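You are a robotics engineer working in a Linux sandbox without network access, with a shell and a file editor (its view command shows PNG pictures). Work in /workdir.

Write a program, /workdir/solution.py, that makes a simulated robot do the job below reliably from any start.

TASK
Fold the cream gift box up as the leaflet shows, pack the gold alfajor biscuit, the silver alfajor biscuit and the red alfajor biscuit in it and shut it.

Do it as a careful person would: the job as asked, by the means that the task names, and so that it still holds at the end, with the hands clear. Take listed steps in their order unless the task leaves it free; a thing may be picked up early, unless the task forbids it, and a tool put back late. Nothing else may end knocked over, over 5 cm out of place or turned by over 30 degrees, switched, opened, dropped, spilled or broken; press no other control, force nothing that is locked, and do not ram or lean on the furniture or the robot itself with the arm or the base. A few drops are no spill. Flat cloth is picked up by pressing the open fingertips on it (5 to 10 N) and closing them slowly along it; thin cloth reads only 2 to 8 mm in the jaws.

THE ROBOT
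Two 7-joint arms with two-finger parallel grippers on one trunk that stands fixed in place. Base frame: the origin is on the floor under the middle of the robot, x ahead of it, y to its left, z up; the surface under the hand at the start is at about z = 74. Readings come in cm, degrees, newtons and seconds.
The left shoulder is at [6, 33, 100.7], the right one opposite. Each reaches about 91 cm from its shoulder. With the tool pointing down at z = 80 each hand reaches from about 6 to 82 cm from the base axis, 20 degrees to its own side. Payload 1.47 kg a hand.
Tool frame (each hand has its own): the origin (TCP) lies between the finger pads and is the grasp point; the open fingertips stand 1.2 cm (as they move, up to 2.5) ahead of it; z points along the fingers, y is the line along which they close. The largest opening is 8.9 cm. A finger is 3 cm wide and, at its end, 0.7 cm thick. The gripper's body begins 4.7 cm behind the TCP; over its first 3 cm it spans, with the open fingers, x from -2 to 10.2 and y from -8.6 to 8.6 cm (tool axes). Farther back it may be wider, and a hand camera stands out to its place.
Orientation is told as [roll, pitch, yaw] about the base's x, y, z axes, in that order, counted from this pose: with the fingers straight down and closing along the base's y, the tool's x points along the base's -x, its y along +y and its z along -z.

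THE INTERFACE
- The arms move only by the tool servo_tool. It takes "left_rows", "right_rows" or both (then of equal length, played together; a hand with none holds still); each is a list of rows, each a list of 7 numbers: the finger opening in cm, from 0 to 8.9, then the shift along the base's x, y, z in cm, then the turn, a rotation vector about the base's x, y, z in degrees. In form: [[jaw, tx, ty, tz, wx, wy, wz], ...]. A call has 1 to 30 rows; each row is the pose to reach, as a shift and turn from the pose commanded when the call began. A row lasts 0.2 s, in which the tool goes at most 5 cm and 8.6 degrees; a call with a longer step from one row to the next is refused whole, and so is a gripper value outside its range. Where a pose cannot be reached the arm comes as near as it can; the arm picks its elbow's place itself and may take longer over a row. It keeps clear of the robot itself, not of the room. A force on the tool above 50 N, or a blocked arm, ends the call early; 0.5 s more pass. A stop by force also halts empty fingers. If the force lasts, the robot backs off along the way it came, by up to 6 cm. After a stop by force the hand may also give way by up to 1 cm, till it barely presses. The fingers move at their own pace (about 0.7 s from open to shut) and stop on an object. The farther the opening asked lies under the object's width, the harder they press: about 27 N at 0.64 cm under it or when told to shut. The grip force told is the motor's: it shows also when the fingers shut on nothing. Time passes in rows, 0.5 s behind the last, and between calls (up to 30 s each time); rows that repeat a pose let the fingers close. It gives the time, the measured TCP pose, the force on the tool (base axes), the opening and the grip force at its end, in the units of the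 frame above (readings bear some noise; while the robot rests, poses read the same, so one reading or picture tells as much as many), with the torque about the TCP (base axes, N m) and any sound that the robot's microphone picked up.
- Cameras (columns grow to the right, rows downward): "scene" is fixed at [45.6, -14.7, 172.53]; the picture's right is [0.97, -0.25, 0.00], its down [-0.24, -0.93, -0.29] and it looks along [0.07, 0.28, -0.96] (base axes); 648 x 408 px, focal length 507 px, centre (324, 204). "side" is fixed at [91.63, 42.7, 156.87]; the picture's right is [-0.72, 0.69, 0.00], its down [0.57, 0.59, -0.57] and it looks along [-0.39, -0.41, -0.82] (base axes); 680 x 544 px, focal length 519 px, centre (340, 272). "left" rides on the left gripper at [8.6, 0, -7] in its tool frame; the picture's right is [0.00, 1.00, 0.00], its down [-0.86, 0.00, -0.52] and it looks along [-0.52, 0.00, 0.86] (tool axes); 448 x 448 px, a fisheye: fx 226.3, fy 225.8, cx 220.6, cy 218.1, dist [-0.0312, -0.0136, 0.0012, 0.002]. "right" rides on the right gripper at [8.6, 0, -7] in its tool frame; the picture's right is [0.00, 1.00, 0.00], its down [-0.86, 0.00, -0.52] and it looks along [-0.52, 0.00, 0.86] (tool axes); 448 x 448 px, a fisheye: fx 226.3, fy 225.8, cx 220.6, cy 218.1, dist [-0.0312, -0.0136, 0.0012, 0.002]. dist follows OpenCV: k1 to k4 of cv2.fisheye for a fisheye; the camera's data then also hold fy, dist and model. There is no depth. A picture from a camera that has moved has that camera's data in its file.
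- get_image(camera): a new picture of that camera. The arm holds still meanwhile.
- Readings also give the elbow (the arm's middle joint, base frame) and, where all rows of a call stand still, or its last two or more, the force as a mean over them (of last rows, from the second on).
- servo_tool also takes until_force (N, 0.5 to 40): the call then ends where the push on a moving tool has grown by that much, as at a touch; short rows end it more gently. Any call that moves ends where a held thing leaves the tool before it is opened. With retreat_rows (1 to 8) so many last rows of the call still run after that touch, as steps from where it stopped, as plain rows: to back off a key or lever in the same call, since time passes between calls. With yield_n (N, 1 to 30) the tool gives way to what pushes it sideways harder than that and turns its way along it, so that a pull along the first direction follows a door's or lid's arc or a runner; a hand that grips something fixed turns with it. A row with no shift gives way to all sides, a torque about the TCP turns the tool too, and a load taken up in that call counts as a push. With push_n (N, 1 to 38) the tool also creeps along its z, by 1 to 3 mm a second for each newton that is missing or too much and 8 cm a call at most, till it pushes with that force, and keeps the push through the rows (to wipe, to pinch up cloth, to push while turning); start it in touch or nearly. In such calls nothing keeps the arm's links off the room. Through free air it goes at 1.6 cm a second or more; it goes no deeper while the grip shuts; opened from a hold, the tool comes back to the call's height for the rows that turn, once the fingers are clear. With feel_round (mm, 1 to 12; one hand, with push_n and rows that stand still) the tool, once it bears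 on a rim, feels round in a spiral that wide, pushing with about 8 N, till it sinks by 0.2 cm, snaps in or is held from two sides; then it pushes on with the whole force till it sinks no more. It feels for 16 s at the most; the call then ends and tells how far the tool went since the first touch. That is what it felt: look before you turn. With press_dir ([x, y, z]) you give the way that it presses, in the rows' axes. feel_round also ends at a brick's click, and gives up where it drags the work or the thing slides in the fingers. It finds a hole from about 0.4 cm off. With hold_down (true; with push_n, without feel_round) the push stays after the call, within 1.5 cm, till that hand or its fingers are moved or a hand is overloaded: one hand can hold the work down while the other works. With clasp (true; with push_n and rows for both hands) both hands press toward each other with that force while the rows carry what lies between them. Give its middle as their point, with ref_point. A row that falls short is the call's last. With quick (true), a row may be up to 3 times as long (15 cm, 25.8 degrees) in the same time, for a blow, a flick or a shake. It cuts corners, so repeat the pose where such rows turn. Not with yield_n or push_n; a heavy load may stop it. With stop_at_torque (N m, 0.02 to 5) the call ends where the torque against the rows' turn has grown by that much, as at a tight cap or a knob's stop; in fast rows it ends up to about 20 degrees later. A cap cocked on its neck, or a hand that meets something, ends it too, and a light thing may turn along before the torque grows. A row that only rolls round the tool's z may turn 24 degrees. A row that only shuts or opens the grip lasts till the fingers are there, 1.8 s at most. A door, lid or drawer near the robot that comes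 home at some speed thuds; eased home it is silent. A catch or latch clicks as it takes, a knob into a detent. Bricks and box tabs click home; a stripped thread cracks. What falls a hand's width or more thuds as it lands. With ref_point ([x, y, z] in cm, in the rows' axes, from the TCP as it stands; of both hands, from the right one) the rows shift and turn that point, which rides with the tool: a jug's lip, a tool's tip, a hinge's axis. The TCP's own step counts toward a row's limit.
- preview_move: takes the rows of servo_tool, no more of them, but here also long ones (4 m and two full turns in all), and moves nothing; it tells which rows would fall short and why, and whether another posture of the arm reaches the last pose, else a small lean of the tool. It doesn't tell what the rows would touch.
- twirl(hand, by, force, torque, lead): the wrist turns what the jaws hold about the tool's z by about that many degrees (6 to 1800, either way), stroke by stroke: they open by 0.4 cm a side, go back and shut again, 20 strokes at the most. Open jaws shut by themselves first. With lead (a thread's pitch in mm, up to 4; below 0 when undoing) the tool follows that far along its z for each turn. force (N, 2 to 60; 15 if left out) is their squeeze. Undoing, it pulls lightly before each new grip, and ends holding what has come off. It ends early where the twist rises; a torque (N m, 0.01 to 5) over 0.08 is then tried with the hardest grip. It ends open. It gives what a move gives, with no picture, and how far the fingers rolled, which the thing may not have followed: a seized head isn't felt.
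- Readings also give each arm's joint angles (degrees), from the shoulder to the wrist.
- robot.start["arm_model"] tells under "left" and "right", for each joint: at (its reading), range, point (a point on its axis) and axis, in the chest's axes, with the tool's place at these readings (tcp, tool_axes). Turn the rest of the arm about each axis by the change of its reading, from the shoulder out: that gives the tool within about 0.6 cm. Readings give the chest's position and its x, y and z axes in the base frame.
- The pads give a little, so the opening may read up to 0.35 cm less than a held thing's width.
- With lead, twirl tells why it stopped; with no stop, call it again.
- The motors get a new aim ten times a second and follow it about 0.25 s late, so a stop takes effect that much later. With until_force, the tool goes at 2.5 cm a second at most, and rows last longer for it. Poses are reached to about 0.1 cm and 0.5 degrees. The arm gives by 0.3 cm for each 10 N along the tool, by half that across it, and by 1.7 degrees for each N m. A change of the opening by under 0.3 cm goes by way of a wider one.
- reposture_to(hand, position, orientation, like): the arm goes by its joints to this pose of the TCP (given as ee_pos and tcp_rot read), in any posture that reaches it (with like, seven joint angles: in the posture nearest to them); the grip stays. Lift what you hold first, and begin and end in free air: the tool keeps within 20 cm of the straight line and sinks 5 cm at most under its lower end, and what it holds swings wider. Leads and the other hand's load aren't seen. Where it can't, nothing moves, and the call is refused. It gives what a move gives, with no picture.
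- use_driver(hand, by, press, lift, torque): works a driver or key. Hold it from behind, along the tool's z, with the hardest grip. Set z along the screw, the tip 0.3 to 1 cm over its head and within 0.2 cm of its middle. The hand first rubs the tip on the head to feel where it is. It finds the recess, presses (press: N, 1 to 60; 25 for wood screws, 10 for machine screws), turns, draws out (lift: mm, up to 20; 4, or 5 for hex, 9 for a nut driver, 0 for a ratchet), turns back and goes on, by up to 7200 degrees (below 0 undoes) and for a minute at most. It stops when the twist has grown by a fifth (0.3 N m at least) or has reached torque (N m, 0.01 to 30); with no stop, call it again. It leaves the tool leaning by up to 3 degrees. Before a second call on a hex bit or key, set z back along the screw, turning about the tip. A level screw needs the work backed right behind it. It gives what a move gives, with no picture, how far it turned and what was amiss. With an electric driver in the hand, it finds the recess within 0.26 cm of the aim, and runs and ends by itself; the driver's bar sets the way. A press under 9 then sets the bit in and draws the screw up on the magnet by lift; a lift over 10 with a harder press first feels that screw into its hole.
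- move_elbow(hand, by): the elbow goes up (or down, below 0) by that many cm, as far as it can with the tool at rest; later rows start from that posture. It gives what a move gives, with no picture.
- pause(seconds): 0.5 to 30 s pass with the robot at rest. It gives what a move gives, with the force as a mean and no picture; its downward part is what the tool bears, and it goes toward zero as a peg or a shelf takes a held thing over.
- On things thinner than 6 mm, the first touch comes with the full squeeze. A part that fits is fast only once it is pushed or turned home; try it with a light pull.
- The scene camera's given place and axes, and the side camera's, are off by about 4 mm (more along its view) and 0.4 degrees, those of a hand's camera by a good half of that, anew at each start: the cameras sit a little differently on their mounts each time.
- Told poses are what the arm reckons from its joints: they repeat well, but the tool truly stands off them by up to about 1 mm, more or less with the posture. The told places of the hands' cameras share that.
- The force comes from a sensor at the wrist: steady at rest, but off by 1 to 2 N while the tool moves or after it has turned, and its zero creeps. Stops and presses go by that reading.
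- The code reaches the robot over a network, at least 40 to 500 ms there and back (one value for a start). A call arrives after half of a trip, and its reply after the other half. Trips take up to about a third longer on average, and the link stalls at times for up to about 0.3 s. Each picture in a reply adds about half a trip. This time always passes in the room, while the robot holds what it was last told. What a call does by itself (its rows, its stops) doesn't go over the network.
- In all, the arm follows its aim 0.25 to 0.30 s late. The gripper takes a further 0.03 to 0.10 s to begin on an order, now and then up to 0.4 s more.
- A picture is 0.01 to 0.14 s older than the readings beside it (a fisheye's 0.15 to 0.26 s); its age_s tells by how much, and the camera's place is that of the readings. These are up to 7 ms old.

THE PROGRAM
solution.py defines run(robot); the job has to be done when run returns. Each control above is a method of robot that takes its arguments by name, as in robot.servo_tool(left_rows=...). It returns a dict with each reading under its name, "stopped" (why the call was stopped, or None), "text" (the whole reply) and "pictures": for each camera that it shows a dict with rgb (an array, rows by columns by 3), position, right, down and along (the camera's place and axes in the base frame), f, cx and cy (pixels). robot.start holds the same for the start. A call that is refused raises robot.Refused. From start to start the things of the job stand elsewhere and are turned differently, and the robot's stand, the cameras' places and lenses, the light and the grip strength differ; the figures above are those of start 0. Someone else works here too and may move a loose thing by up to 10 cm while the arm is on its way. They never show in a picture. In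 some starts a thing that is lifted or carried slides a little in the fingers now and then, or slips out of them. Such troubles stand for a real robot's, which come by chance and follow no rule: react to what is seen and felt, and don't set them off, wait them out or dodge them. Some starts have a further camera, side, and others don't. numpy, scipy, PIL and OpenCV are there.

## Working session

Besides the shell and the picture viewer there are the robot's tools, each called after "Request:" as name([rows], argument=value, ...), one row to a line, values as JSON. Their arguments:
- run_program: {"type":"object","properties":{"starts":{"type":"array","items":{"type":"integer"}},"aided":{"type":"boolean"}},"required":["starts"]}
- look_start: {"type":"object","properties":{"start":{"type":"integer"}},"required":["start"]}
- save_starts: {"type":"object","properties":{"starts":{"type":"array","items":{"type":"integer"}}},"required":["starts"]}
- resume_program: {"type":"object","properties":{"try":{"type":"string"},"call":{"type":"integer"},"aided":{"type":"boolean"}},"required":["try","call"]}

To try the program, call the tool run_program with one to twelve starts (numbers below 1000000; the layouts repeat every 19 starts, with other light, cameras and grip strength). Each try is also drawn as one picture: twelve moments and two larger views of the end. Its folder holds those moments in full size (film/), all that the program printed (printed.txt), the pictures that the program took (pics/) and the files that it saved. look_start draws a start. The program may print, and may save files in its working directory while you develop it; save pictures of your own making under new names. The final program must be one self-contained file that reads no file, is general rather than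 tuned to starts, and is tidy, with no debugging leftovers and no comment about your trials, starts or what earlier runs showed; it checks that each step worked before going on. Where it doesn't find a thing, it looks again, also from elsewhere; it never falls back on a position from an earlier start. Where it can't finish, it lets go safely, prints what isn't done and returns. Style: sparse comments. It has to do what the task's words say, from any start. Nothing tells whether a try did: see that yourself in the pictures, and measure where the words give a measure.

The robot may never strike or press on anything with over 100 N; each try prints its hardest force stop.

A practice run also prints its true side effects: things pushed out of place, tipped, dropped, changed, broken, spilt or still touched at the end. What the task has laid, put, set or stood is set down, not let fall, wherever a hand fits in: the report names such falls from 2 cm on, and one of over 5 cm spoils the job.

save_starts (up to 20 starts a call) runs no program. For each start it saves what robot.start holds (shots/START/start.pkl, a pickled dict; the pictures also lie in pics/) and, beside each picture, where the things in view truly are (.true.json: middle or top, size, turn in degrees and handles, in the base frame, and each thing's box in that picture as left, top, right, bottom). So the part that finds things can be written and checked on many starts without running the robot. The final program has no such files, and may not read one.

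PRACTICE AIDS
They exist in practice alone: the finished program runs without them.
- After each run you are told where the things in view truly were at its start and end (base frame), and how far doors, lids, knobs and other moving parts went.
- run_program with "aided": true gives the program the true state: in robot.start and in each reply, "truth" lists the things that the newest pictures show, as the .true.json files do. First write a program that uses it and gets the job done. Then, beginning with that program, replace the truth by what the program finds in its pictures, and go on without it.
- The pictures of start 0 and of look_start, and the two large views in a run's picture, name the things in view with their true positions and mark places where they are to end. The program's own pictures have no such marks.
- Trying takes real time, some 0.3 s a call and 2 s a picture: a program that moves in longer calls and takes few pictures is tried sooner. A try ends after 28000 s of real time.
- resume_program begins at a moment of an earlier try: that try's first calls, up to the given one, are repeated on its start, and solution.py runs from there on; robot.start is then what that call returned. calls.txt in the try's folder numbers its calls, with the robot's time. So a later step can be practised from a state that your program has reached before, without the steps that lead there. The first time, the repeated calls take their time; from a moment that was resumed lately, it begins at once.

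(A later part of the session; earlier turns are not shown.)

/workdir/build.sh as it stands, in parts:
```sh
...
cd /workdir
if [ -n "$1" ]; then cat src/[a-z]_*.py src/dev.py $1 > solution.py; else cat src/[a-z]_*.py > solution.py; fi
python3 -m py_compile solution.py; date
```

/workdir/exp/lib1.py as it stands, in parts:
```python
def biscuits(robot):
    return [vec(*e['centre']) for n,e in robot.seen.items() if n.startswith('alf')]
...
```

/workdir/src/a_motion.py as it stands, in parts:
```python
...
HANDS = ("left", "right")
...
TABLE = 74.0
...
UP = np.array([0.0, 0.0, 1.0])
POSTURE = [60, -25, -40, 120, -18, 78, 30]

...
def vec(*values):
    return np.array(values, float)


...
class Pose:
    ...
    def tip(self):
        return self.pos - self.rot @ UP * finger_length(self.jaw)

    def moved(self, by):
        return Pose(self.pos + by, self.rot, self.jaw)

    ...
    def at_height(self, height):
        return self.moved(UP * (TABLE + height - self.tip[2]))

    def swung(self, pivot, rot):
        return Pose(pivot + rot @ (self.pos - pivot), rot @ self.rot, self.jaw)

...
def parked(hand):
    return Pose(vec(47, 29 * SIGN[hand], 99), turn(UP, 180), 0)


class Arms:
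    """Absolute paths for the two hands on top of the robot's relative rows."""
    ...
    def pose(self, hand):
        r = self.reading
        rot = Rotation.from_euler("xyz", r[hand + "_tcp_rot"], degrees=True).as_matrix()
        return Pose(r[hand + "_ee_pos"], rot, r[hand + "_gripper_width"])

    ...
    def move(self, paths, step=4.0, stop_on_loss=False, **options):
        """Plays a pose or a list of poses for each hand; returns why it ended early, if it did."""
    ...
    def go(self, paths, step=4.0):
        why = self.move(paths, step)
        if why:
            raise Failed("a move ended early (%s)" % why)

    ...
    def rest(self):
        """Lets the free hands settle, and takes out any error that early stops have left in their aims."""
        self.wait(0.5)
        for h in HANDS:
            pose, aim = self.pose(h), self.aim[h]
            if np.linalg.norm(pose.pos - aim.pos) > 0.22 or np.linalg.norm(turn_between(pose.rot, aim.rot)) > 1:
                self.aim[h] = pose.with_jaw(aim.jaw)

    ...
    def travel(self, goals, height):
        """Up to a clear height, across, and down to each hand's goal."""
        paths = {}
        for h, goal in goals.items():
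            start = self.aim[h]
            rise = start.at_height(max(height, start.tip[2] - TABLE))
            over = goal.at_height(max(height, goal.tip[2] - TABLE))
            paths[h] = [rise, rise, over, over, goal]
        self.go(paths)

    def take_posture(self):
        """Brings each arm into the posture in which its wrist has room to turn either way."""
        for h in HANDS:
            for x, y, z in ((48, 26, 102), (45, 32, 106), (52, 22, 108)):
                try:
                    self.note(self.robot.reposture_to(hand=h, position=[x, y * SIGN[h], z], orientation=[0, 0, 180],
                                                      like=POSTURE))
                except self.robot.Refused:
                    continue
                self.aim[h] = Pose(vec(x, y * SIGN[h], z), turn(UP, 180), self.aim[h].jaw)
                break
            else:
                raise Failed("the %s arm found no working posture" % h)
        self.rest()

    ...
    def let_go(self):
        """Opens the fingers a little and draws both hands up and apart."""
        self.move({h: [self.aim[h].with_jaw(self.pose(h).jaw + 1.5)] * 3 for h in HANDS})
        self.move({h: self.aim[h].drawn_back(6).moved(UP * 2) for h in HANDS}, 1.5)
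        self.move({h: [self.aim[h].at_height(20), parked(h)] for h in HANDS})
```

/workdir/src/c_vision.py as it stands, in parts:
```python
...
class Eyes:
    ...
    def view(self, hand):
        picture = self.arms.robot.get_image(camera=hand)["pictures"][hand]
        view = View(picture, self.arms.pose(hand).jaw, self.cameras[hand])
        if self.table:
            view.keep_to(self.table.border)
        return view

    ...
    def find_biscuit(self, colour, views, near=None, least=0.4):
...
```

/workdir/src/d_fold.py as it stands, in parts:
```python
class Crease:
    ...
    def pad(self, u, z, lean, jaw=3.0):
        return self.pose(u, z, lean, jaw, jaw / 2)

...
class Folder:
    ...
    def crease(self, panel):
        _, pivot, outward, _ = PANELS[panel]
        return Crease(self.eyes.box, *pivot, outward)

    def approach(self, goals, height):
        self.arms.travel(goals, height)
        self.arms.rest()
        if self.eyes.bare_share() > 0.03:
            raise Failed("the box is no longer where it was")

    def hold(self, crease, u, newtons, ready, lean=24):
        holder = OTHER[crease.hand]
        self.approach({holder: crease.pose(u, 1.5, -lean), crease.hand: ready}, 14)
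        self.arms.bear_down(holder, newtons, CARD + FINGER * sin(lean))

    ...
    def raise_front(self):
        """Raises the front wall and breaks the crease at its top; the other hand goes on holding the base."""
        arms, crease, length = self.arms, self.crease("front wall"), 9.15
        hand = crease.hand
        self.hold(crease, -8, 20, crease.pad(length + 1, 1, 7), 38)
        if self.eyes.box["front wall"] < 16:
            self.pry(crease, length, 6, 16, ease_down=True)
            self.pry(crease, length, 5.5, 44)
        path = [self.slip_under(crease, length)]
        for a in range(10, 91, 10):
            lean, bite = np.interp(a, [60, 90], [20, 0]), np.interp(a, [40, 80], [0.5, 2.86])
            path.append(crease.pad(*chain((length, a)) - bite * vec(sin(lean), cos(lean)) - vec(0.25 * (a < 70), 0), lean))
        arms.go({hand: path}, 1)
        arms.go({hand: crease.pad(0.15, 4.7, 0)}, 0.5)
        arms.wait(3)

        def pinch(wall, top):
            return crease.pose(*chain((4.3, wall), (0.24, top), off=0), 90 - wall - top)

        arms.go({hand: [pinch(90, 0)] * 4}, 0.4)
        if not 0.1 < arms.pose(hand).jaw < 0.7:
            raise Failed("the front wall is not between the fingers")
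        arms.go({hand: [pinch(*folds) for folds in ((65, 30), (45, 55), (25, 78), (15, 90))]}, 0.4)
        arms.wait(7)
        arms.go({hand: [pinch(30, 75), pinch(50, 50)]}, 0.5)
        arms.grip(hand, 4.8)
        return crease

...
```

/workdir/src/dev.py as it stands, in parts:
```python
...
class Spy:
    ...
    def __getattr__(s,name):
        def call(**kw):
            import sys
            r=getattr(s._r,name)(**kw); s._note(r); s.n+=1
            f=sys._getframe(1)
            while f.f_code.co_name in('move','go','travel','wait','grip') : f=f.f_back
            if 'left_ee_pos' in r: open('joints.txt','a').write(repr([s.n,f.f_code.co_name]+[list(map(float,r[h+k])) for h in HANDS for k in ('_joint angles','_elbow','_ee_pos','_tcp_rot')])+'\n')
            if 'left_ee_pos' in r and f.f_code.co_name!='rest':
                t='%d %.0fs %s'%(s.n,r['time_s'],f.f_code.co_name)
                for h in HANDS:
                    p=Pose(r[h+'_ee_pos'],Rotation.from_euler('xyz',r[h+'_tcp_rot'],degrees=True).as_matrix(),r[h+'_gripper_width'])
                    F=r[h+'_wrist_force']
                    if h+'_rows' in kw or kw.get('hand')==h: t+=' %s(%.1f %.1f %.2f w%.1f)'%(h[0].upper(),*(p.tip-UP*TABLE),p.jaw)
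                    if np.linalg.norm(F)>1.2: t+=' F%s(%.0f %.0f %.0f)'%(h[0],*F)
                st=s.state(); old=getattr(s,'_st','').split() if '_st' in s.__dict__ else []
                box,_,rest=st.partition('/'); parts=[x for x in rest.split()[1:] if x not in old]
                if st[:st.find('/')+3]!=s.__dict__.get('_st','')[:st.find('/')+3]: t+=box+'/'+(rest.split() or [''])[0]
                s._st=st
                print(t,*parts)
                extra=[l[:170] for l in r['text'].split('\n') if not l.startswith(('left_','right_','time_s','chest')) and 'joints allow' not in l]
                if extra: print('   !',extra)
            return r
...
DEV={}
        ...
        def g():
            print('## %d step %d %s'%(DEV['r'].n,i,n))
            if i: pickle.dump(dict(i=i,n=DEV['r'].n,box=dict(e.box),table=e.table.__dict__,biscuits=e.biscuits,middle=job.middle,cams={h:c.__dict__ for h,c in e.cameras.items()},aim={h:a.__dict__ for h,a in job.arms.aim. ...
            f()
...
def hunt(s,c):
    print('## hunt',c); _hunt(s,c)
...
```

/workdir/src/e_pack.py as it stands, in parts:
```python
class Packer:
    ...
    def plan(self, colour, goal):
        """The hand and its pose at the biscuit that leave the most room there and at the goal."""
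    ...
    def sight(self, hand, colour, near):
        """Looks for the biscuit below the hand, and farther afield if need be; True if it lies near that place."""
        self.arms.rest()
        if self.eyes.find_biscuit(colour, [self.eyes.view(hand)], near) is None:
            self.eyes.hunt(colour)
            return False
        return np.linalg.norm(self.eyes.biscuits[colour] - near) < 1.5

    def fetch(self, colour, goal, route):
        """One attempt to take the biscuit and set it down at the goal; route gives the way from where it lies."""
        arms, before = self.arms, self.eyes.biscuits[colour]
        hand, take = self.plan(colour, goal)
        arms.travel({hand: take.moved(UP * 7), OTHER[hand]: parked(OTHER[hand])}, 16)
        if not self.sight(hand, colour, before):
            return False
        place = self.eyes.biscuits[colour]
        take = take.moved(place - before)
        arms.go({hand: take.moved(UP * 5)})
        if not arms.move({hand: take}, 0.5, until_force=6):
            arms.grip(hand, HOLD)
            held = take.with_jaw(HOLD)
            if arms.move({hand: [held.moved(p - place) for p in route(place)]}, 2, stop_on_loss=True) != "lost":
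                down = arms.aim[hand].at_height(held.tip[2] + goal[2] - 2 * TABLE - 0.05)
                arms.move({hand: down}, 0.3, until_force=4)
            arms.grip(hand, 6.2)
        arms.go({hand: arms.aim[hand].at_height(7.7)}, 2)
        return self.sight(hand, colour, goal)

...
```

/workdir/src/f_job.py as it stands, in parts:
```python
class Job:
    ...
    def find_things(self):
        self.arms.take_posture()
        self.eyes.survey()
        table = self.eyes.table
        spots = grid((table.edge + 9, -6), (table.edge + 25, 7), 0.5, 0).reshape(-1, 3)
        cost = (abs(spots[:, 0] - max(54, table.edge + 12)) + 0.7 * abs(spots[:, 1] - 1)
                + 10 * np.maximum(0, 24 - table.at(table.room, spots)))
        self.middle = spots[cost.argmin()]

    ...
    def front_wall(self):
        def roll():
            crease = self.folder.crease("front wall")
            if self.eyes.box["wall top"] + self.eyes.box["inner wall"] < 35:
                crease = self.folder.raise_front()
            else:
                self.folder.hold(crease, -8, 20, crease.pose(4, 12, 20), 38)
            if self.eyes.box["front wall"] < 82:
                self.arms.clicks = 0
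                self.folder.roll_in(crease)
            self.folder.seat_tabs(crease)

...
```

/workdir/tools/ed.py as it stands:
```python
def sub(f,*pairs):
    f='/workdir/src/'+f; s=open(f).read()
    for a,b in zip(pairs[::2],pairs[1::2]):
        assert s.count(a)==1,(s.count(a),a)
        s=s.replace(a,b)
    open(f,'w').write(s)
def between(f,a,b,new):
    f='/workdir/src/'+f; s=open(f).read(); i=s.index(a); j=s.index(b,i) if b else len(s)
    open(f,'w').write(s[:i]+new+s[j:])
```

View /workdir/v/m.png

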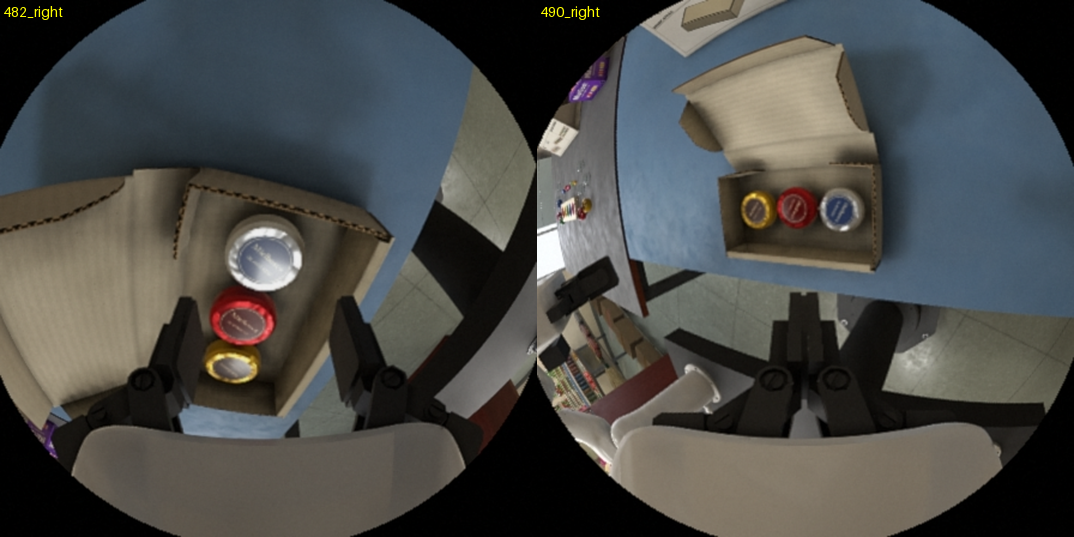

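```bash
cd /workdir && cp -r src exp/src_037 && python3 - <<'P'
exec(open('tools/ed.py').read())
sub('a_motion.py',"POSTURE = [60, -25, -40, 120, -18, 78, 30]","POSTURE = [-88, 38, 110, 117, -35, 80, 35]",
'''        """Brings each arm into the posture in which its wrist has room to turn either way."""
''','''        """Sets the elbows outward, where every joint has room; they drift as the hands move about."""
        self.move({h: self.aim[h].above(20) for h in HANDS})
''',
'''    def swung(self, pivot, rot):''','''    def above(self, height):
        return self.at_height(max(height, self.tip[2] - TABLE))

    def swung(self, pivot, rot):''',
'''        paths = {}
        for h, goal in goals.items():
            start = self.aim[h]
            rise = start.at_height(max(height, start.tip[2] - TABLE))
            over = goal.at_height(max(height, goal.tip[2] - TABLE))
            paths[h] = [rise, rise, over, over, goal]
        self.go(paths)
''','''        self.go({h: [self.aim[h].above(height)] * 2 + [g.above(height)] * 2 + [g] for h, g in goals.items()})
''',
"[self.aim[h].at_height(20), parked(h)]","[self.aim[h].above(20), parked(h)]")
sub('d_fold.py','''        self.arms.travel(goals, height)
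        self.arms.rest()
''','''        self.arms.take_posture()
        self.arms.travel(goals, height)
        self.arms.rest()
''',"self.hold(crease, -8, 20, crease.pad(length + 1, 1, 7), 38)","self.hold(crease, -8.3, 20, crease.pad(length + 1, 1, 7), 46)")
sub('f_job.py',"self.folder.hold(crease, -8, 20, crease.pose(4, 12, 20), 38)","self.folder.hold(crease, -8.3, 20, crease.pose(4, 12, 20), 46)")
sub('e_pack.py','''        self.arms.rest()
        if self.eyes.find_biscuit(colour, [self.eyes.view(hand)], near) is None:
            self.eyes.hunt(colour)
            return False
        return np.linalg.norm(self.eyes.biscuits[colour] - near) < 1.5
''','''        arms, eyes, pose = self.arms, self.eyes, self.arms.aim[hand]
        arms.rest()
        place = eyes.find_biscuit(colour, [eyes.view(hand)], near)
        if place is None:  # the foil may glare
            arms.travel({hand: pose.above(16).moved(vec(-6, 0, 0))}, 16)
            arms.rest()
            place = eyes.find_biscuit(colour, [eyes.view(hand)], near)
            arms.travel({hand: pose}, 16)
        if place is None:
            eyes.hunt(colour)
        return place is not None and np.linalg.norm(place - near) < 1.5
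''','''        hand, take = self.plan(colour, goal)
''','''        hand, take = self.plan(colour, goal)
        arms.take_posture()
''')
sub('dev.py',"in('move','go','travel','wait','grip')","in('move','go','travel','wait','grip')",
"f.f_code.co_name!='rest':","f.f_code.co_name not in('rest','take_posture'):",
"""                    if np.linalg.norm(F)>1.2""","""                    if h+'_rows' in kw and f.f_code.co_name=='fetch' and p.jaw<5.6: t+=' w%.2f g%.1f'%(p.jaw,r[h+'_grasp_force'])
                    if np.linalg.norm(F)>1.2""",
"and 'joints allow' not in l]","and 'joints allow' not in l and 'stops so far' not in l]")
open('src/dev.py','a').write('''_sd=Arms.subdivide
def sd(s,paths,step):
    d=_sd(s,paths,step); n=len(next(iter(d.values()))[:30])
    pickle.dump((DEV['r'].n+1,{h:[(p.pos,p.rot,p.jaw) for p in d.get(h,[s.aim[h]]*n)[:30]] for h in HANDS}),open('paths.pkl','ab')); return d
Arms.subdivide=sd
''')
P
tools/dev.sh
```

```text
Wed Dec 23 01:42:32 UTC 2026
```

Request:
run_program(starts=[1,5,17,3,6,10,11,12,14,16,18], aided=true)

```text
start 1: the program ran to its end; ended at 967 s after 553 calls; force stops 0; side effects: none; picture: runs/040_start1/film.png
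truly, at the start (base frame, cm): cream gift box middle [54.9, 6.3, 74.1], turned -85.0 degrees; alfajor biscuit middle [46.9, 32.6, 74.9], turned 12.0 degrees; cream gift box inside top [55.1, 6.3, 74.3], turned -85.0 degrees; alfajor biscuit middle [65.0, -20.3, 74.9], turned 164.0 degrees; alfajor biscuit middle [77.6, 38.7, 74.9], turned -9.0 degrees; cream gift box right front ear middle [48.0, -6.6, 74.1], turned to -0.0 degrees (shut 90.0, open 0.0); cream gift box right side middle [56.0, -6.0, 74.1], turned to 0.0 degrees (shut 90.0, open 0.0); cream gift box wall top middle [44.7, 5.4, 74.1], turned to -0.0 degrees (shut 90.0, open 0.0); cream gift box inner wall middle [42.2, 5.2, 74.1], turned to -0.0 degrees (shut 90.0, open 0.0); cream gift box front wall middle [47.1, 5.6, 74.1], turned to -0.0 degrees (shut 90.0, open 0.0); cream gift box right back ear middle [63.7, -5.3, 74.1], turned to 0.0 degrees (shut 90.0, open 0.0); cream gift box left front ear middle [45.9, 17.9, 74.1], turned to -0.0 degrees (shut 90.0, open 0.0); cream gift box left side middle [53.9, 18.6, 74.1], turned to 0.0 degrees (shut 90.0, open 0.0); cream gift box left back ear middle [61.6, 19.2, 74.1], turned to 0.0 degrees (shut 90.0, open 0.0); cream gift box back wall middle [62.7, 7.0, 74.1], turned to -0.0 degrees (shut 90.0, open 0.0); cream gift box right lid wing middle [71.2, -3.6, 74.1], turned to 0.0 degrees (shut 90.0, open 0.0)
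truly, at the end (base frame, cm): cream gift box middle [54.0, 1.3, 74.1], turned 0.0 degrees; alfajor biscuit middle [54.1, 1.9, 75.2], turned 99.0 degrees; cream gift box inside top [54.0, 1.5, 74.3], turned 0.0 degrees; alfajor biscuit middle [59.5, 1.2, 75.2], turned -108.0 degrees; cream gift box left back ear middle [46.3, 6.7, 76.3], turned to 89.3 degrees (shut 90.0, open 0.0); cream gift box back wall middle [54.0, 7.1, 76.3], turned to 87.0 degrees (shut 90.0, open 0.0); cream gift box wall top middle [54.0, -4.0, 78.5], turned to 87.6 degrees (shut 90.0, open 0.0); cream gift box left front ear middle [46.5, -4.0, 76.3], turned to 89.5 degrees (shut 90.0, open 0.0); cream gift box front wall middle [54.0, -4.4, 76.3], turned to 89.3 degrees (shut 90.0, open 0.0); cream gift box lid middle [54.0, 2.0, 78.4], turned to 93.1 degrees (shut 90.0, open 0.0); cream gift box inner wall middle [54.0, -3.6, 76.4], turned to 91.4 degrees (shut 90.0, open 0.0); cream gift box lid flap middle [54.0, -3.2, 76.7], turned to 86.3 degrees (shut 90.0, open 0.0); cream gift box right back ear middle [61.8, 6.6, 76.3], turned to 89.3 degrees (shut 90.0, open 0.0); cream gift box left lid wing middle [44.4, 1.8, 76.9], turned to 92.0 degrees (shut 90.0, open 0.0); cream gift box left side middle [43.8, 1.4, 76.3], turned to 89.6 degrees (shut 90.0, open 0.0); cream gift box right front ear middle [61.4, -4.0, 76.3], turned to 89.5 degrees (shut 90.0, open 0.0)
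truly, parts that move: cream gift box right front ear turns from 90 (shut) to 0 (open) degrees: -0 at the start, -9.4 to 148.8 on the way, 89.5 at the end; cream gift box right side turns from 90 (shut) to 0 (open) degrees: 0 at the start, -0.1 to 138.9 on the way, 89 at the end; cream gift box wall top turns from 90 (shut) to 0 (open) degrees: -0 at the start, -0.6 to 98.6 on the way, 87.6 at the end; cream gift box inner wall turns from 90 (shut) to 0 (open) degrees: -0 at the start, -1.7 to 110.1 on the way, 91.4 at the end; cream gift box front wall turns from 90 (shut) to 0 (open) degrees: -0 at the start, -0 to 91.2 on the way, 89.3 at the end; cream gift box right back ear turns from 90 (shut) to 0 (open) degrees: 0 at the start, -9.4 to 147.4 on the way, 89.3 at the end; cream gift box left front ear turns from 90 (shut) to 0 (open) degrees: -0 at the start, -8.6 to 145.9 on the way, 89.5 at the end; cream gift box left side turns from 90 (shut) to 0 (open) degrees: 0 at the start, 0 to 138.5 on the way, 89.6 at the end
The box is folded, packed and shut.

start 5: the program ran to its end; ended at 1150 s after 514 calls; force stops 0; side effects: none; picture: runs/040_start5/film.png
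truly, at the start (base frame, cm): cream gift box middle [56.8, 8.8, 74.1], turned -57.0 degrees; alfajor biscuit middle [66.3, 39.1, 74.9], turned 179.0 degrees; cream gift box inside top [56.9, 8.9, 74.3], turned -57.0 degrees; alfajor biscuit middle [63.4, -11.6, 74.9], turned -172.0 degrees; alfajor biscuit middle [51.0, 41.0, 74.9], turned -53.0 degrees; cream gift box inner wall middle [46.1, 1.9, 74.1], turned to -0.0 degrees (shut 90.0, open 0.0); cream gift box wall top middle [48.1, 3.2, 74.1], turned to -0.0 degrees (shut 90.0, open 0.0); cream gift box front wall middle [50.2, 4.6, 74.1], turned to -0.0 degrees (shut 90.0, open 0.0); cream gift box right front ear middle [56.7, -5.9, 74.1], turned to -0.0 degrees (shut 90.0, open 0.0); cream gift box right side middle [63.5, -1.5, 74.1], turned to 0.0 degrees (shut 90.0, open 0.0); cream gift box left front ear middle [43.4, 14.8, 74.1], turned to -0.0 degrees (shut 90.0, open 0.0); cream gift box left side middle [50.1, 19.2, 74.1], turned to 0.0 degrees (shut 90.0, open 0.0); cream gift box back wall middle [63.4, 13.1, 74.1], turned to -0.0 degrees (shut 90.0, open 0.0); cream gift box right back ear middle [70.0, 2.8, 74.1], turned to 0.0 degrees (shut 90.0, open 0.0); cream gift box left back ear middle [56.6, 23.4, 74.1], turned to 0.0 degrees (shut 90.0, open 0.0); cream gift box left lid wing middle [63.6, 26.6, 74.1], turned to 0.0 degrees (shut 90.0, open 0.0)
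truly, at the end (base frame, cm): cream gift box middle [54.1, 0.9, 74.1], turned 0.0 degrees; alfajor biscuit middle [54.1, 1.3, 75.2], turned -92.0 degrees; cream gift box inside top [54.1, 1.0, 74.3], turned 0.0 degrees; alfajor biscuit middle [59.8, 0.8, 75.2], turned -84.0 degrees; alfajor biscuit middle [48.2, 1.2, 75.2], turned 37.0 degrees; cream gift box left back ear middle [46.4, 6.3, 76.3], turned to 89.3 degrees (shut 90.0, open 0.0); cream gift box back wall middle [54.1, 6.6, 76.3], turned to 87.0 degrees (shut 90.0, open 0.0); cream gift box wall top middle [54.1, -4.5, 78.5], turned to 88.3 degrees (shut 90.0, open 0.0); cream gift box left front ear middle [46.6, -4.4, 76.3], turned to 89.5 degrees (shut 90.0, open 0.0); cream gift box front wall middle [54.1, -4.8, 76.3], turned to 89.3 degrees (shut 90.0, open 0.0); cream gift box inner wall middle [54.1, -4.1, 76.4], turned to 90.7 degrees (shut 90.0, open 0.0); cream gift box lid flap middle [54.1, -3.7, 76.8], turned to 86.6 degrees (shut 90.0, open 0.0); cream gift box lid middle [54.1, 1.6, 78.5], turned to 92.8 degrees (shut 90.0, open 0.0); cream gift box right back ear middle [61.9, 6.2, 76.3], turned to 89.3 degrees (shut 90.0, open 0.0); cream gift box left lid wing middle [44.4, 1.4, 76.9], turned to 91.5 degrees (shut 90.0, open 0.0); cream gift box left side middle [43.9, 0.9, 76.3], turned to 89.6 degrees (shut 90.0, open 0.0)
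truly, parts that move: cream gift box inner wall turns from 90 (shut) to 0 (open) degrees: -0 at the start, -1.5 to 109.7 on the way, 90.7 at the end; cream gift box wall top turns from 90 (shut) to 0 (open) degrees: -0 at the start, -0.7 to 98.9 on the way, 88.3 at the end; cream gift box front wall turns from 90 (shut) to 0 (open) degrees: -0 at the start, -0 to 91.2 on the way, 89.3 at the end; cream gift box right front ear turns from 90 (shut) to 0 (open) degrees: -0 at the start, -7.3 to 146.9 on the way, 89.5 at the end; cream gift box right side turns from 90 (shut) to 0 (open) degrees: 0 at the start, 0 to 137.9 on the way, 89 at the end; cream gift box left front ear turns from 90 (shut) to 0 (open) degrees: -0 at the start, -7 to 145.5 on the way, 89.5 at the end; cream gift box left side turns from 90 (shut) to 0 (open) degrees: 0 at the start, 0 to 137.8 on the way, 89.6 at the end; cream gift box back wall turns from 90 (shut) to 0 (open) degrees: -0 at the start, -0.2 to 90.6 on the way, 87 at the end
The box is folded, packed and shut.

start 17: the program ran to its end; ended at 1163 s after 625 calls; force stops 0; side effects: none; picture: runs/040_start17/film.png
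truly, at the start (base frame, cm): cream gift box middle [63.3, -3.3, 74.1], turned 117.0 degrees; alfajor biscuit middle [54.1, 19.4, 74.9], turned -62.0 degrees; cream gift box inside top [63.2, -3.4, 74.3], turned 117.0 degrees; alfajor biscuit middle [77.5, -24.6, 74.9], turned 77.0 degrees; alfajor biscuit middle [71.7, 21.0, 74.9], turned 85.0 degrees; cream gift box lid flap middle [43.8, -13.4, 74.1], turned to 0.0 degrees (shut 90.0, open 0.0); cream gift box lid middle [49.9, -10.3, 74.1], turned to -0.0 degrees (shut 90.0, open 0.0); cream gift box left lid wing middle [54.8, -20.4, 74.1], turned to 0.0 degrees (shut 90.0, open 0.0); cream gift box back wall middle [56.4, -6.9, 74.1], turned to -0.0 degrees (shut 90.0, open 0.0); cream gift box right lid wing middle [44.5, -0.4, 74.1], turned to 0.0 degrees (shut 90.0, open 0.0); cream gift box left back ear middle [62.1, -17.8, 74.1], turned to 0.0 degrees (shut 90.0, open 0.0); cream gift box right back ear middle [50.8, 4.0, 74.1], turned to 0.0 degrees (shut 90.0, open 0.0); cream gift box right side middle [57.7, 7.6, 74.1], turned to 0.0 degrees (shut 90.0, open 0.0); cream gift box left side middle [69.0, -14.3, 74.1], turned to 0.0 degrees (shut 90.0, open 0.0); cream gift box right front ear middle [64.8, 11.3, 74.1], turned to -0.0 degrees (shut 90.0, open 0.0)
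truly, at the end (base frame, cm): cream gift box middle [55.0, 0.9, 74.1], turned 0.0 degrees; alfajor biscuit middle [49.0, 1.5, 75.2], turned 30.0 degrees; cream gift box inside top [55.0, 1.1, 74.3], turned 0.0 degrees; alfajor biscuit middle [60.6, 0.9, 75.2], turned 169.0 degrees; alfajor biscuit middle [55.0, 1.4, 75.2], turned 174.0 degrees; cream gift box left back ear middle [47.3, 6.3, 76.3], turned to 89.3 degrees (shut 90.0, open 0.0); cream gift box back wall middle [55.1, 6.7, 76.3], turned to 87.0 degrees (shut 90.0, open 0.0); cream gift box wall top middle [55.0, -4.5, 78.5], turned to 86.1 degrees (shut 90.0, open 0.0); cream gift box left front ear middle [47.6, -4.4, 76.3], turned to 89.5 degrees (shut 90.0, open 0.0); cream gift box front wall middle [55.0, -4.8, 76.3], turned to 89.3 degrees (shut 90.0, open 0.0); cream gift box inner wall middle [55.0, -4.1, 76.4], turned to 93.0 degrees (shut 90.0, open 0.0); cream gift box lid flap middle [55.0, -3.6, 76.7], turned to 86.5 degrees (shut 90.0, open 0.0); cream gift box lid middle [55.0, 1.6, 78.4], turned to 92.9 degrees (shut 90.0, open 0.0); cream gift box left lid wing middle [45.5, 1.4, 76.9], turned to 94.7 degrees (shut 90.0, open 0.0); cream gift box right back ear middle [62.8, 6.2, 76.3], turned to 89.3 degrees (shut 90.0, open 0.0); cream gift box left side middle [44.9, 0.9, 76.3], turned to 89.6 degrees (shut 90.0, open 0.0)
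truly, parts that move: cream gift box lid flap turns from 90 (shut) to 0 (open) degrees: 0 at the start, -0.1 to 104.6 on the way, 86.5 at the end; cream gift box lid turns from 90 (shut) to 0 (open) degrees: -0 at the start, -0.2 to 92.9 on the way, 92.9 at the end; cream gift box left lid wing turns from 90 (shut) to 0 (open) degrees: 0 at the start, 0 to 160.5 on the way, 94.7 at the end; cream gift box back wall turns from 90 (shut) to 0 (open) degrees: -0 at the start, -0.2 to 90.6 on the way, 87 at the end; cream gift box right lid wing turns from 90 (shut) to 0 (open) degrees: 0 at the start, -0.1 to 158.6 on the way, 93.5 at the end; cream gift box left back ear turns from 90 (shut) to 0 (open) degrees: 0 at the start, -8.5 to 144.1 on the way, 89.3 at the end; cream gift box right back ear turns from 90 (shut) to 0 (open) degrees: 0 at the start, -8.3 to 145.3 on the way, 89.3 at the end; cream gift box right side turns from 90 (shut) to 0 (open) degrees: 0 at the start, -0.2 to 138.3 on the way, 88.9 at the end
The box is folded, packed and shut.

start 3: the program ran to its end; ended at 997 s after 569 calls; force stops 0; side effects: none; picture: runs/040_start3/film.png
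truly, at the start (base frame, cm): cream gift box middle [58.7, -11.5, 74.1], turned -25.0 degrees; alfajor biscuit middle [71.8, 19.0, 74.9], turned 20.0 degrees; cream gift box inside top [58.8, -11.3, 74.3], turned -25.0 degrees; alfajor biscuit middle [63.0, -42.1, 74.9], turned 15.0 degrees; alfajor biscuit middle [63.6, 28.1, 74.9], turned 89.0 degrees; cream gift box inner wall middle [53.4, -23.0, 74.1], turned to -0.0 degrees (shut 90.0, open 0.0); cream gift box wall top middle [54.4, -20.8, 74.1], turned to -0.0 degrees (shut 90.0, open 0.0); cream gift box front wall middle [55.5, -18.6, 74.1], turned to -0.0 degrees (shut 90.0, open 0.0); cream gift box right front ear middle [66.5, -23.9, 74.1], turned to -0.0 degrees (shut 90.0, open 0.0); cream gift box left front ear middle [44.2, -13.6, 74.1], turned to -0.0 degrees (shut 90.0, open 0.0); cream gift box right side middle [69.9, -16.6, 74.1], turned to 0.0 degrees (shut 90.0, open 0.0); cream gift box left side middle [47.5, -6.3, 74.1], turned to 0.0 degrees (shut 90.0, open 0.0); cream gift box left back ear middle [50.8, 0.7, 74.1], turned to 0.0 degrees (shut 90.0, open 0.0); cream gift box left lid wing middle [54.9, 7.2, 74.1], turned to 0.0 degrees (shut 90.0, open 0.0); cream gift box back wall middle [62.0, -4.3, 74.1], turned to -0.0 degrees (shut 90.0, open 0.0); cream gift box right back ear middle [73.1, -9.5, 74.1], turned to 0.0 degrees (shut 90.0, open 0.0)
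truly, at the end (base frame, cm): cream gift box middle [55.7, 0.8, 74.1], turned -1.0 degrees; alfajor biscuit middle [49.7, 1.3, 75.2], turned 109.0 degrees; cream gift box inside top [55.7, 1.0, 74.3], turned -1.0 degrees; alfajor biscuit middle [61.4, 0.8, 75.2], turned 48.0 degrees; alfajor biscuit middle [55.7, 1.3, 75.2], turned 179.0 degrees; cream gift box left back ear middle [48.0, 6.2, 76.3], turned to 89.3 degrees (shut 90.0, open 0.0); cream gift box back wall middle [55.7, 6.6, 76.3], turned to 87.0 degrees (shut 90.0, open 0.0); cream gift box wall top middle [55.6, -4.6, 78.5], turned to 87.0 degrees (shut 90.0, open 0.0); cream gift box left front ear middle [48.2, -4.5, 76.3], turned to 89.5 degrees (shut 90.0, open 0.0); cream gift box front wall middle [55.6, -4.9, 76.3], turned to 89.3 degrees (shut 90.0, open 0.0); cream gift box inner wall middle [55.6, -4.2, 76.4], turned to 92.0 degrees (shut 90.0, open 0.0); cream gift box lid flap middle [55.6, -3.7, 76.7], turned to 86.5 degrees (shut 90.0, open 0.0); cream gift box left lid wing middle [46.1, 1.4, 76.9], turned to 92.9 degrees (shut 90.0, open 0.0); cream gift box lid middle [55.7, 1.5, 78.4], turned to 92.9 degrees (shut 90.0, open 0.0); cream gift box left side middle [45.5, 0.9, 76.3], turned to 89.5 degrees (shut 90.0, open 0.0); cream gift box right back ear middle [63.5, 6.1, 76.3], turned to 89.3 degrees (shut 90.0, open 0.0)
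truly, parts that move: cream gift box inner wall turns from 90 (shut) to 0 (open) degrees: -0 at the start, -2 to 110.2 on the way, 92 at the end; cream gift box wall top turns from 90 (shut) to 0 (open) degrees: -0 at the start, -0.5 to 98.8 on the way, 87 at the end; cream gift box front wall turns from 90 (shut) to 0 (open) degrees: -0 at the start, -0 to 91.2 on the way, 89.3 at the end; cream gift box right front ear turns from 90 (shut) to 0 (open) degrees: -0 at the start, -10.7 to 148.8 on the way, 89.5 at the end; cream gift box left front ear turns from 90 (shut) to 0 (open) degrees: -0 at the start, -9.3 to 147.4 on the way, 89.5 at the end; cream gift box right side turns from 90 (shut) to 0 (open) degrees: 0 at the start, 0 to 139.5 on the way, 88.9 at the end; cream gift box left side turns from 90 (shut) to 0 (open) degrees: 0 at the start, -0.1 to 138.8 on the way, 89.5 at the end; cream gift box left back ear turns from 90 (shut) to 0 (open) degrees: 0 at the start, -9.3 to 145.5 on the way, 89.3 at the end
The box is folded, packed and shut.

start 6: the program ran to its end; ended at 1027 s after 575 calls; force stops 0; side effects: none; picture: runs/040_start6/film.png
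truly, at the start (base frame, cm): cream gift box middle [66.1, 0.1, 74.1], turned 74.0 degrees; alfajor biscuit middle [51.9, 24.4, 74.9], turned 62.0 degrees; cream gift box inside top [65.9, 0.1, 74.3], turned 74.0 degrees; alfajor biscuit middle [55.8, -24.9, 74.9], turned -160.0 degrees; alfajor biscuit middle [62.3, 28.8, 74.9], turned -158.0 degrees; cream gift box right lid wing middle [54.5, 15.2, 74.1], turned to 0.0 degrees (shut 90.0, open 0.0); cream gift box right back ear middle [62.1, 14.0, 74.1], turned to 0.0 degrees (shut 90.0, open 0.0); cream gift box left lid wing middle [48.2, -6.4, 74.1], turned to 0.0 degrees (shut 90.0, open 0.0); cream gift box lid flap middle [45.0, 6.3, 74.1], turned to -0.0 degrees (shut 90.0, open 0.0); cream gift box lid middle [51.6, 4.3, 74.1], turned to -0.0 degrees (shut 90.0, open 0.0); cream gift box left back ear middle [55.2, -9.5, 74.1], turned to 0.0 degrees (shut 90.0, open 0.0); cream gift box back wall middle [58.6, 2.3, 74.1], turned to -0.0 degrees (shut 90.0, open 0.0); cream gift box left side middle [62.6, -11.7, 74.1], turned to 0.0 degrees (shut 90.0, open 0.0); cream gift box right side middle [69.6, 11.9, 74.1], turned to 0.0 degrees (shut 90.0, open 0.0); cream gift box left front ear middle [70.3, -14.0, 74.1], turned to -0.0 degrees (shut 90.0, open 0.0); cream gift box right front ear middle [77.3, 9.6, 74.1], turned to -0.0 degrees (shut 90.0, open 0.0)
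truly, at the end (base frame, cm): cream gift box middle [55.1, 1.0, 74.1], turned 0.0 degrees; alfajor biscuit middle [49.1, 1.4, 75.2], turned 152.0 degrees; cream gift box inside top [55.1, 1.2, 74.3], turned 0.0 degrees; alfajor biscuit middle [60.7, 1.1, 75.2], turned -69.0 degrees; alfajor biscuit middle [55.0, 1.6, 75.2], turned -68.0 degrees; cream gift box left back ear middle [47.3, 6.3, 76.3], turned to 89.3 degrees (shut 90.0, open 0.0); cream gift box back wall middle [55.1, 6.8, 76.3], turned to 87.0 degrees (shut 90.0, open 0.0); cream gift box wall top middle [55.1, -4.4, 78.5], turned to 85.6 degrees (shut 90.0, open 0.0); cream gift box left front ear middle [47.6, -4.4, 76.3], turned to 89.5 degrees (shut 90.0, open 0.0); cream gift box front wall middle [55.1, -4.7, 76.3], turned to 89.3 degrees (shut 90.0, open 0.0); cream gift box inner wall middle [55.1, -4.0, 76.4], turned to 93.4 degrees (shut 90.0, open 0.0); cream gift box lid flap middle [55.1, -3.5, 76.8], turned to 86.7 degrees (shut 90.0, open 0.0); cream gift box lid middle [55.1, 1.7, 78.5], turned to 92.7 degrees (shut 90.0, open 0.0); cream gift box left lid wing middle [45.5, 1.4, 76.9], turned to 93.5 degrees (shut 90.0, open 0.0); cream gift box right back ear middle [62.8, 6.4, 76.3], turned to 89.3 degrees (shut 90.0, open 0.0); cream gift box left side middle [44.9, 1.0, 76.3], turned to 89.6 degrees (shut 90.0, open 0.0)
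truly, parts that move: cream gift box right lid wing turns from 90 (shut) to 0 (open) degrees: 0 at the start, -0.1 to 158 on the way, 92.7 at the end; cream gift box right back ear turns from 90 (shut) to 0 (open) degrees: 0 at the start, -8.1 to 142.6 on the way, 89.3 at the end; cream gift box left lid wing turns from 90 (shut) to 0 (open) degrees: 0 at the start, -0.1 to 159.3 on the way, 93.5 at the end; cream gift box lid flap turns from 90 (shut) to 0 (open) degrees: -0 at the start, -0 to 102.6 on the way, 86.7 at the end; cream gift box lid turns from 90 (shut) to 0 (open) degrees: -0 at the start, -0.2 to 92.7 on the way, 92.7 at the end; cream gift box left back ear turns from 90 (shut) to 0 (open) degrees: 0 at the start, -9.6 to 146.2 on the way, 89.3 at the end; cream gift box back wall turns from 90 (shut) to 0 (open) degrees: -0 at the start, -0.1 to 90.6 on the way, 87 at the end; cream gift box left side turns from 90 (shut) to 0 (open) degrees: 0 at the start, -0.1 to 139 on the way, 89.6 at the end
The box is folded, packed and shut.

start 10: the program ran to its end; ended at 1030 s after 539 calls; force stops 0; side effects: none; picture: runs/040_start10/film.png
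truly, at the start (base frame, cm): cream gift box middle [67.8, 1.4, 74.1], turned 137.0 degrees; alfajor biscuit middle [59.7, 26.2, 74.9], turned 72.0 degrees; cream gift box inside top [67.7, 1.3, 74.3], turned 137.0 degrees; alfajor biscuit middle [46.9, -27.2, 74.9], turned -15.0 degrees; alfajor biscuit middle [73.6, 25.6, 74.9], turned 73.0 degrees; cream gift box right side middle [58.8, 9.9, 74.1], turned to 0.0 degrees (shut 90.0, open 0.0); cream gift box right front ear middle [64.4, 15.7, 74.1], turned to -0.0 degrees (shut 90.0, open 0.0); cream gift box right back ear middle [53.5, 4.2, 74.1], turned to 0.0 degrees (shut 90.0, open 0.0); cream gift box right lid wing middle [49.0, -2.0, 74.1], turned to 0.0 degrees (shut 90.0, open 0.0); cream gift box lid flap middle [52.7, -14.6, 74.1], turned to 0.0 degrees (shut 90.0, open 0.0); cream gift box lid middle [57.4, -9.6, 74.1], turned to -0.0 degrees (shut 90.0, open 0.0); cream gift box back wall middle [62.4, -4.3, 74.1], turned to -0.0 degrees (shut 90.0, open 0.0); cream gift box front wall middle [73.2, 7.1, 74.1], turned to -0.0 degrees (shut 90.0, open 0.0); cream gift box wall top middle [74.9, 8.9, 74.1], turned to -0.0 degrees (shut 90.0, open 0.0); cream gift box inner wall middle [76.6, 10.7, 74.1], turned to -0.0 degrees (shut 90.0, open 0.0); cream gift box left lid wing middle [65.4, -17.5, 74.1], turned to 0.0 degrees (shut 90.0, open 0.0)
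truly, at the end (base frame, cm): cream gift box middle [54.0, 1.4, 74.1], turned 0.0 degrees; alfajor biscuit middle [48.1, 1.7, 75.2], turned 161.0 degrees; cream gift box inside top [54.0, 1.6, 74.3], turned 0.0 degrees; alfajor biscuit middle [59.7, 1.2, 75.2], turned 73.0 degrees; alfajor biscuit middle [54.0, 1.8, 75.2], turned 163.0 degrees; cream gift box left back ear middle [46.3, 6.7, 76.3], turned to 89.3 degrees (shut 90.0, open 0.0); cream gift box back wall middle [54.0, 7.2, 76.3], turned to 87.1 degrees (shut 90.0, open 0.0); cream gift box wall top middle [54.1, -3.9, 78.5], turned to 88.1 degrees (shut 90.0, open 0.0); cream gift box left front ear middle [46.6, -4.0, 76.3], turned to 89.5 degrees (shut 90.0, open 0.0); cream gift box front wall middle [54.1, -4.3, 76.3], turned to 89.3 degrees (shut 90.0, open 0.0); cream gift box lid middle [54.0, 2.1, 78.4], turned to 93.3 degrees (shut 90.0, open 0.0); cream gift box inner wall middle [54.1, -3.6, 76.4], turned to 90.9 degrees (shut 90.0, open 0.0); cream gift box lid flap middle [54.1, -3.1, 76.6], turned to 86.1 degrees (shut 90.0, open 0.0); cream gift box right back ear middle [61.8, 6.8, 76.3], turned to 89.3 degrees (shut 90.0, open 0.0); cream gift box left lid wing middle [44.4, 1.8, 76.9], turned to 93.0 degrees (shut 90.0, open 0.0); cream gift box left side middle [43.9, 1.4, 76.3], turned to 89.7 degrees (shut 90.0, open 0.0)
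truly, parts that move: cream gift box right side turns from 90 (shut) to 0 (open) degrees: 0 at the start, 0 to 138.6 on the way, 89 at the end; cream gift box right front ear turns from 90 (shut) to 0 (open) degrees: -0 at the start, -8.8 to 146.2 on the way, 89.5 at the end; cream gift box right back ear turns from 90 (shut) to 0 (open) degrees: 0 at the start, -8.8 to 145.6 on the way, 89.3 at the end; cream gift box right lid wing turns from 90 (shut) to 0 (open) degrees: 0 at the start, -0.1 to 159 on the way, 94.2 at the end; cream gift box lid flap turns from 90 (shut) to 0 (open) degrees: 0 at the start, -0.1 to 103.6 on the way, 86.1 at the end; cream gift box lid turns from 90 (shut) to 0 (open) degrees: -0 at the start, -0.1 to 93.3 on the way, 93.3 at the end; cream gift box back wall turns from 90 (shut) to 0 (open) degrees: -0 at the start, -0.1 to 90.6 on the way, 87.1 at the end; cream gift box front wall turns from 90 (shut) to 0 (open) degrees: -0 at the start, -0.1 to 90.9 on the way, 89.3 at the end
The box is folded, packed and shut.

start 11: the program ran to its end; ended at 887 s after 512 calls; force stops 0; side effects: none; picture: runs/040_start11/film.png
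truly, at the start (base frame, cm): cream gift box middle [56.0, -0.4, 74.1], turned -118.0 degrees; alfajor biscuit middle [57.6, 29.9, 74.9], turned -52.0 degrees; cream gift box inside top [56.2, -0.5, 74.3], turned -118.0 degrees; alfajor biscuit middle [78.6, -24.9, 74.9], turned -7.0 degrees; alfajor biscuit middle [70.8, 16.8, 74.9], turned 9.0 degrees; cream gift box inner wall middle [44.8, 5.7, 74.1], turned to -0.0 degrees (shut 90.0, open 0.0); cream gift box left front ear middle [54.8, 14.3, 74.1], turned to -0.0 degrees (shut 90.0, open 0.0); cream gift box wall top middle [46.9, 4.5, 74.1], turned to -0.0 degrees (shut 90.0, open 0.0); cream gift box front wall middle [49.1, 3.3, 74.1], turned to -0.0 degrees (shut 90.0, open 0.0); cream gift box left side middle [61.8, 10.5, 74.1], turned to 0.0 degrees (shut 90.0, open 0.0); cream gift box right side middle [50.2, -11.2, 74.1], turned to 0.0 degrees (shut 90.0, open 0.0); cream gift box right front ear middle [43.1, -7.4, 74.1], turned to -0.0 degrees (shut 90.0, open 0.0); cream gift box right back ear middle [57.0, -14.9, 74.1], turned to 0.0 degrees (shut 90.0, open 0.0); cream gift box left back ear middle [68.7, 6.8, 74.1], turned to 0.0 degrees (shut 90.0, open 0.0); cream gift box back wall middle [62.9, -4.1, 74.1], turned to -0.0 degrees (shut 90.0, open 0.0); cream gift box right lid wing middle [64.2, -17.6, 74.1], turned to 0.0 degrees (shut 90.0, open 0.0)
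truly, at the end (base frame, cm): cream gift box middle [55.7, 1.0, 74.1], turned 0.0 degrees; alfajor biscuit middle [55.7, 1.6, 75.2], turned 38.0 degrees; cream gift box inside top [55.7, 1.1, 74.3], turned 0.0 degrees; alfajor biscuit middle [61.3, 0.9, 75.2], turned 80.0 degrees; alfajor biscuit middle [49.8, 1.5, 75.2], turned 99.0 degrees; cream gift box left back ear middle [48.0, 6.4, 76.3], turned to 89.3 degrees (shut 90.0, open 0.0); cream gift box back wall middle [55.7, 6.7, 76.3], turned to 87.0 degrees (shut 90.0, open 0.0); cream gift box wall top middle [55.6, -4.4, 78.5], turned to 86.4 degrees (shut 90.0, open 0.0); cream gift box left front ear middle [48.2, -4.3, 76.3], turned to 89.5 degrees (shut 90.0, open 0.0); cream gift box front wall middle [55.6, -4.7, 76.3], turned to 89.3 degrees (shut 90.0, open 0.0); cream gift box inner wall middle [55.6, -4.0, 76.4], turned to 92.6 degrees (shut 90.0, open 0.0); cream gift box lid flap middle [55.6, -3.6, 76.7], turned to 86.3 degrees (shut 90.0, open 0.0); cream gift box lid middle [55.7, 1.7, 78.4], turned to 93.1 degrees (shut 90.0, open 0.0); cream gift box left lid wing middle [46.1, 1.5, 76.9], turned to 94.0 degrees (shut 90.0, open 0.0); cream gift box left side middle [45.5, 1.0, 76.3], turned to 89.7 degrees (shut 90.0, open 0.0); cream gift box right back ear middle [63.5, 6.2, 76.3], turned to 89.3 degrees (shut 90.0, open 0.0)
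truly, parts that move: cream gift box inner wall turns from 90 (shut) to 0 (open) degrees: -0 at the start, -1.9 to 108.2 on the way, 92.6 at the end; cream gift box left front ear turns from 90 (shut) to 0 (open) degrees: -0 at the start, -8.6 to 146.8 on the way, 89.5 at the end; cream gift box wall top turns from 90 (shut) to 0 (open) degrees: -0 at the start, -0.6 to 97.8 on the way, 86.4 at the end; cream gift box front wall turns from 90 (shut) to 0 (open) degrees: -0 at the start, -0 to 91.2 on the way, 89.3 at the end; cream gift box left side turns from 90 (shut) to 0 (open) degrees: 0 at the start, 0 to 138.5 on the way, 89.7 at the end; cream gift box right side turns from 90 (shut) to 0 (open) degrees: 0 at the start, 0 to 138.4 on the way, 88.9 at the end; cream gift box right front ear turns from 90 (shut) to 0 (open) degrees: -0 at the start, -8.5 to 148.2 on the way, 89.5 at the end; cream gift box right back ear turns from 90 (shut) to 0 (open) degrees: 0 at the start, -8.5 to 146.1 on the way, 89.3 at the end
The box is folded, packed and shut.

start 12: the program ran to its end; ended at 964 s after 547 calls; force stops 0; side effects: none; picture: runs/040_start12/film.png
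truly, at the start (base frame, cm): cream gift box middle [53.7, -4.5, 74.1], turned 161.0 degrees; alfajor biscuit middle [52.9, 27.0, 74.9], turned 148.0 degrees; cream gift box inside top [53.7, -4.7, 74.3], turned 161.0 degrees; alfajor biscuit middle [56.8, -33.7, 74.9], turned 89.0 degrees; alfajor biscuit middle [58.7, 18.1, 74.9], turned 4.0 degrees; cream gift box right lid wing middle [38.1, -15.3, 74.1], turned to 0.0 degrees (shut 90.0, open 0.0); cream gift box lid middle [48.8, -18.8, 74.1], turned to -0.0 degrees (shut 90.0, open 0.0); cream gift box lid flap middle [46.5, -25.3, 74.1], turned to 0.0 degrees (shut 90.0, open 0.0); cream gift box right front ear middle [44.8, 7.1, 74.1], turned to -0.0 degrees (shut 90.0, open 0.0); cream gift box back wall middle [51.2, -11.9, 74.1], turned to -0.0 degrees (shut 90.0, open 0.0); cream gift box right back ear middle [39.6, -7.8, 74.1], turned to 0.0 degrees (shut 90.0, open 0.0); cream gift box right side middle [42.1, -0.5, 74.1], turned to 0.0 degrees (shut 90.0, open 0.0); cream gift box inner wall middle [57.9, 7.6, 74.1], turned to -0.0 degrees (shut 90.0, open 0.0); cream gift box left lid wing middle [59.3, -22.7, 74.1], turned to 0.0 degrees (shut 90.0, open 0.0); cream gift box wall top middle [57.1, 5.3, 74.1], turned to -0.0 degrees (shut 90.0, open 0.0); cream gift box front wall middle [56.3, 2.9, 74.1], turned to -0.0 degrees (shut 90.0, open 0.0)
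truly, at the end (base frame, cm): cream gift box middle [54.1, 1.2, 74.1], turned -1.0 degrees; alfajor biscuit middle [48.1, 1.6, 75.2], turned -122.0 degrees; cream gift box inside top [54.1, 1.3, 74.3], turned -1.0 degrees; alfajor biscuit middle [59.8, 1.0, 75.2], turned 177.0 degrees; alfajor biscuit middle [54.2, 1.6, 75.2], turned 105.0 degrees; cream gift box left back ear middle [46.4, 6.6, 76.3], turned to 89.3 degrees (shut 90.0, open 0.0); cream gift box back wall middle [54.2, 6.9, 76.3], turned to 87.0 degrees (shut 90.0, open 0.0); cream gift box wall top middle [54.1, -4.2, 78.5], turned to 88.1 degrees (shut 90.0, open 0.0); cream gift box left front ear middle [46.6, -4.1, 76.3], turned to 89.5 degrees (shut 90.0, open 0.0); cream gift box front wall middle [54.1, -4.5, 76.3], turned to 89.3 degrees (shut 90.0, open 0.0); cream gift box inner wall middle [54.1, -3.8, 76.4], turned to 91.0 degrees (shut 90.0, open 0.0); cream gift box lid flap middle [54.1, -3.3, 76.7], turned to 86.3 degrees (shut 90.0, open 0.0); cream gift box lid middle [54.1, 1.9, 78.4], turned to 93.1 degrees (shut 90.0, open 0.0); cream gift box left lid wing middle [44.5, 1.7, 76.9], turned to 93.8 degrees (shut 90.0, open 0.0); cream gift box right back ear middle [61.9, 6.5, 76.3], turned to 89.3 degrees (shut 90.0, open 0.0); cream gift box left side middle [44.0, 1.3, 76.3], turned to 89.6 degrees (shut 90.0, open 0.0)
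truly, parts that move: cream gift box right lid wing turns from 90 (shut) to 0 (open) degrees: 0 at the start, -0.1 to 157.9 on the way, 92.5 at the end; cream gift box lid turns from 90 (shut) to 0 (open) degrees: -0 at the start, -0.2 to 93.1 on the way, 93.1 at the end; cream gift box lid flap turns from 90 (shut) to 0 (open) degrees: 0 at the start, 0 to 103.6 on the way, 86.3 at the end; cream gift box right front ear turns from 90 (shut) to 0 (open) degrees: -0 at the start, -8.1 to 147.2 on the way, 89.5 at the end; cream gift box back wall turns from 90 (shut) to 0 (open) degrees: -0 at the start, -0.1 to 90.6 on the way, 87 at the end; cream gift box right back ear turns from 90 (shut) to 0 (open) degrees: 0 at the start, -8.1 to 145.9 on the way, 89.3 at the end; cream gift box right side turns from 90 (shut) to 0 (open) degrees: 0 at the start, -0.1 to 138.3 on the way, 89 at the end; cream gift box inner wall turns from 90 (shut) to 0 (open) degrees: -0 at the start, -2.1 to 110 on the way, 91 at the end
The box is folded, packed and shut.

start 14: the program ran to its end; ended at 1080 s after 516 calls; force stops 1, the hardest at 50 N; side effects: none; picture: runs/040_start14/film.png
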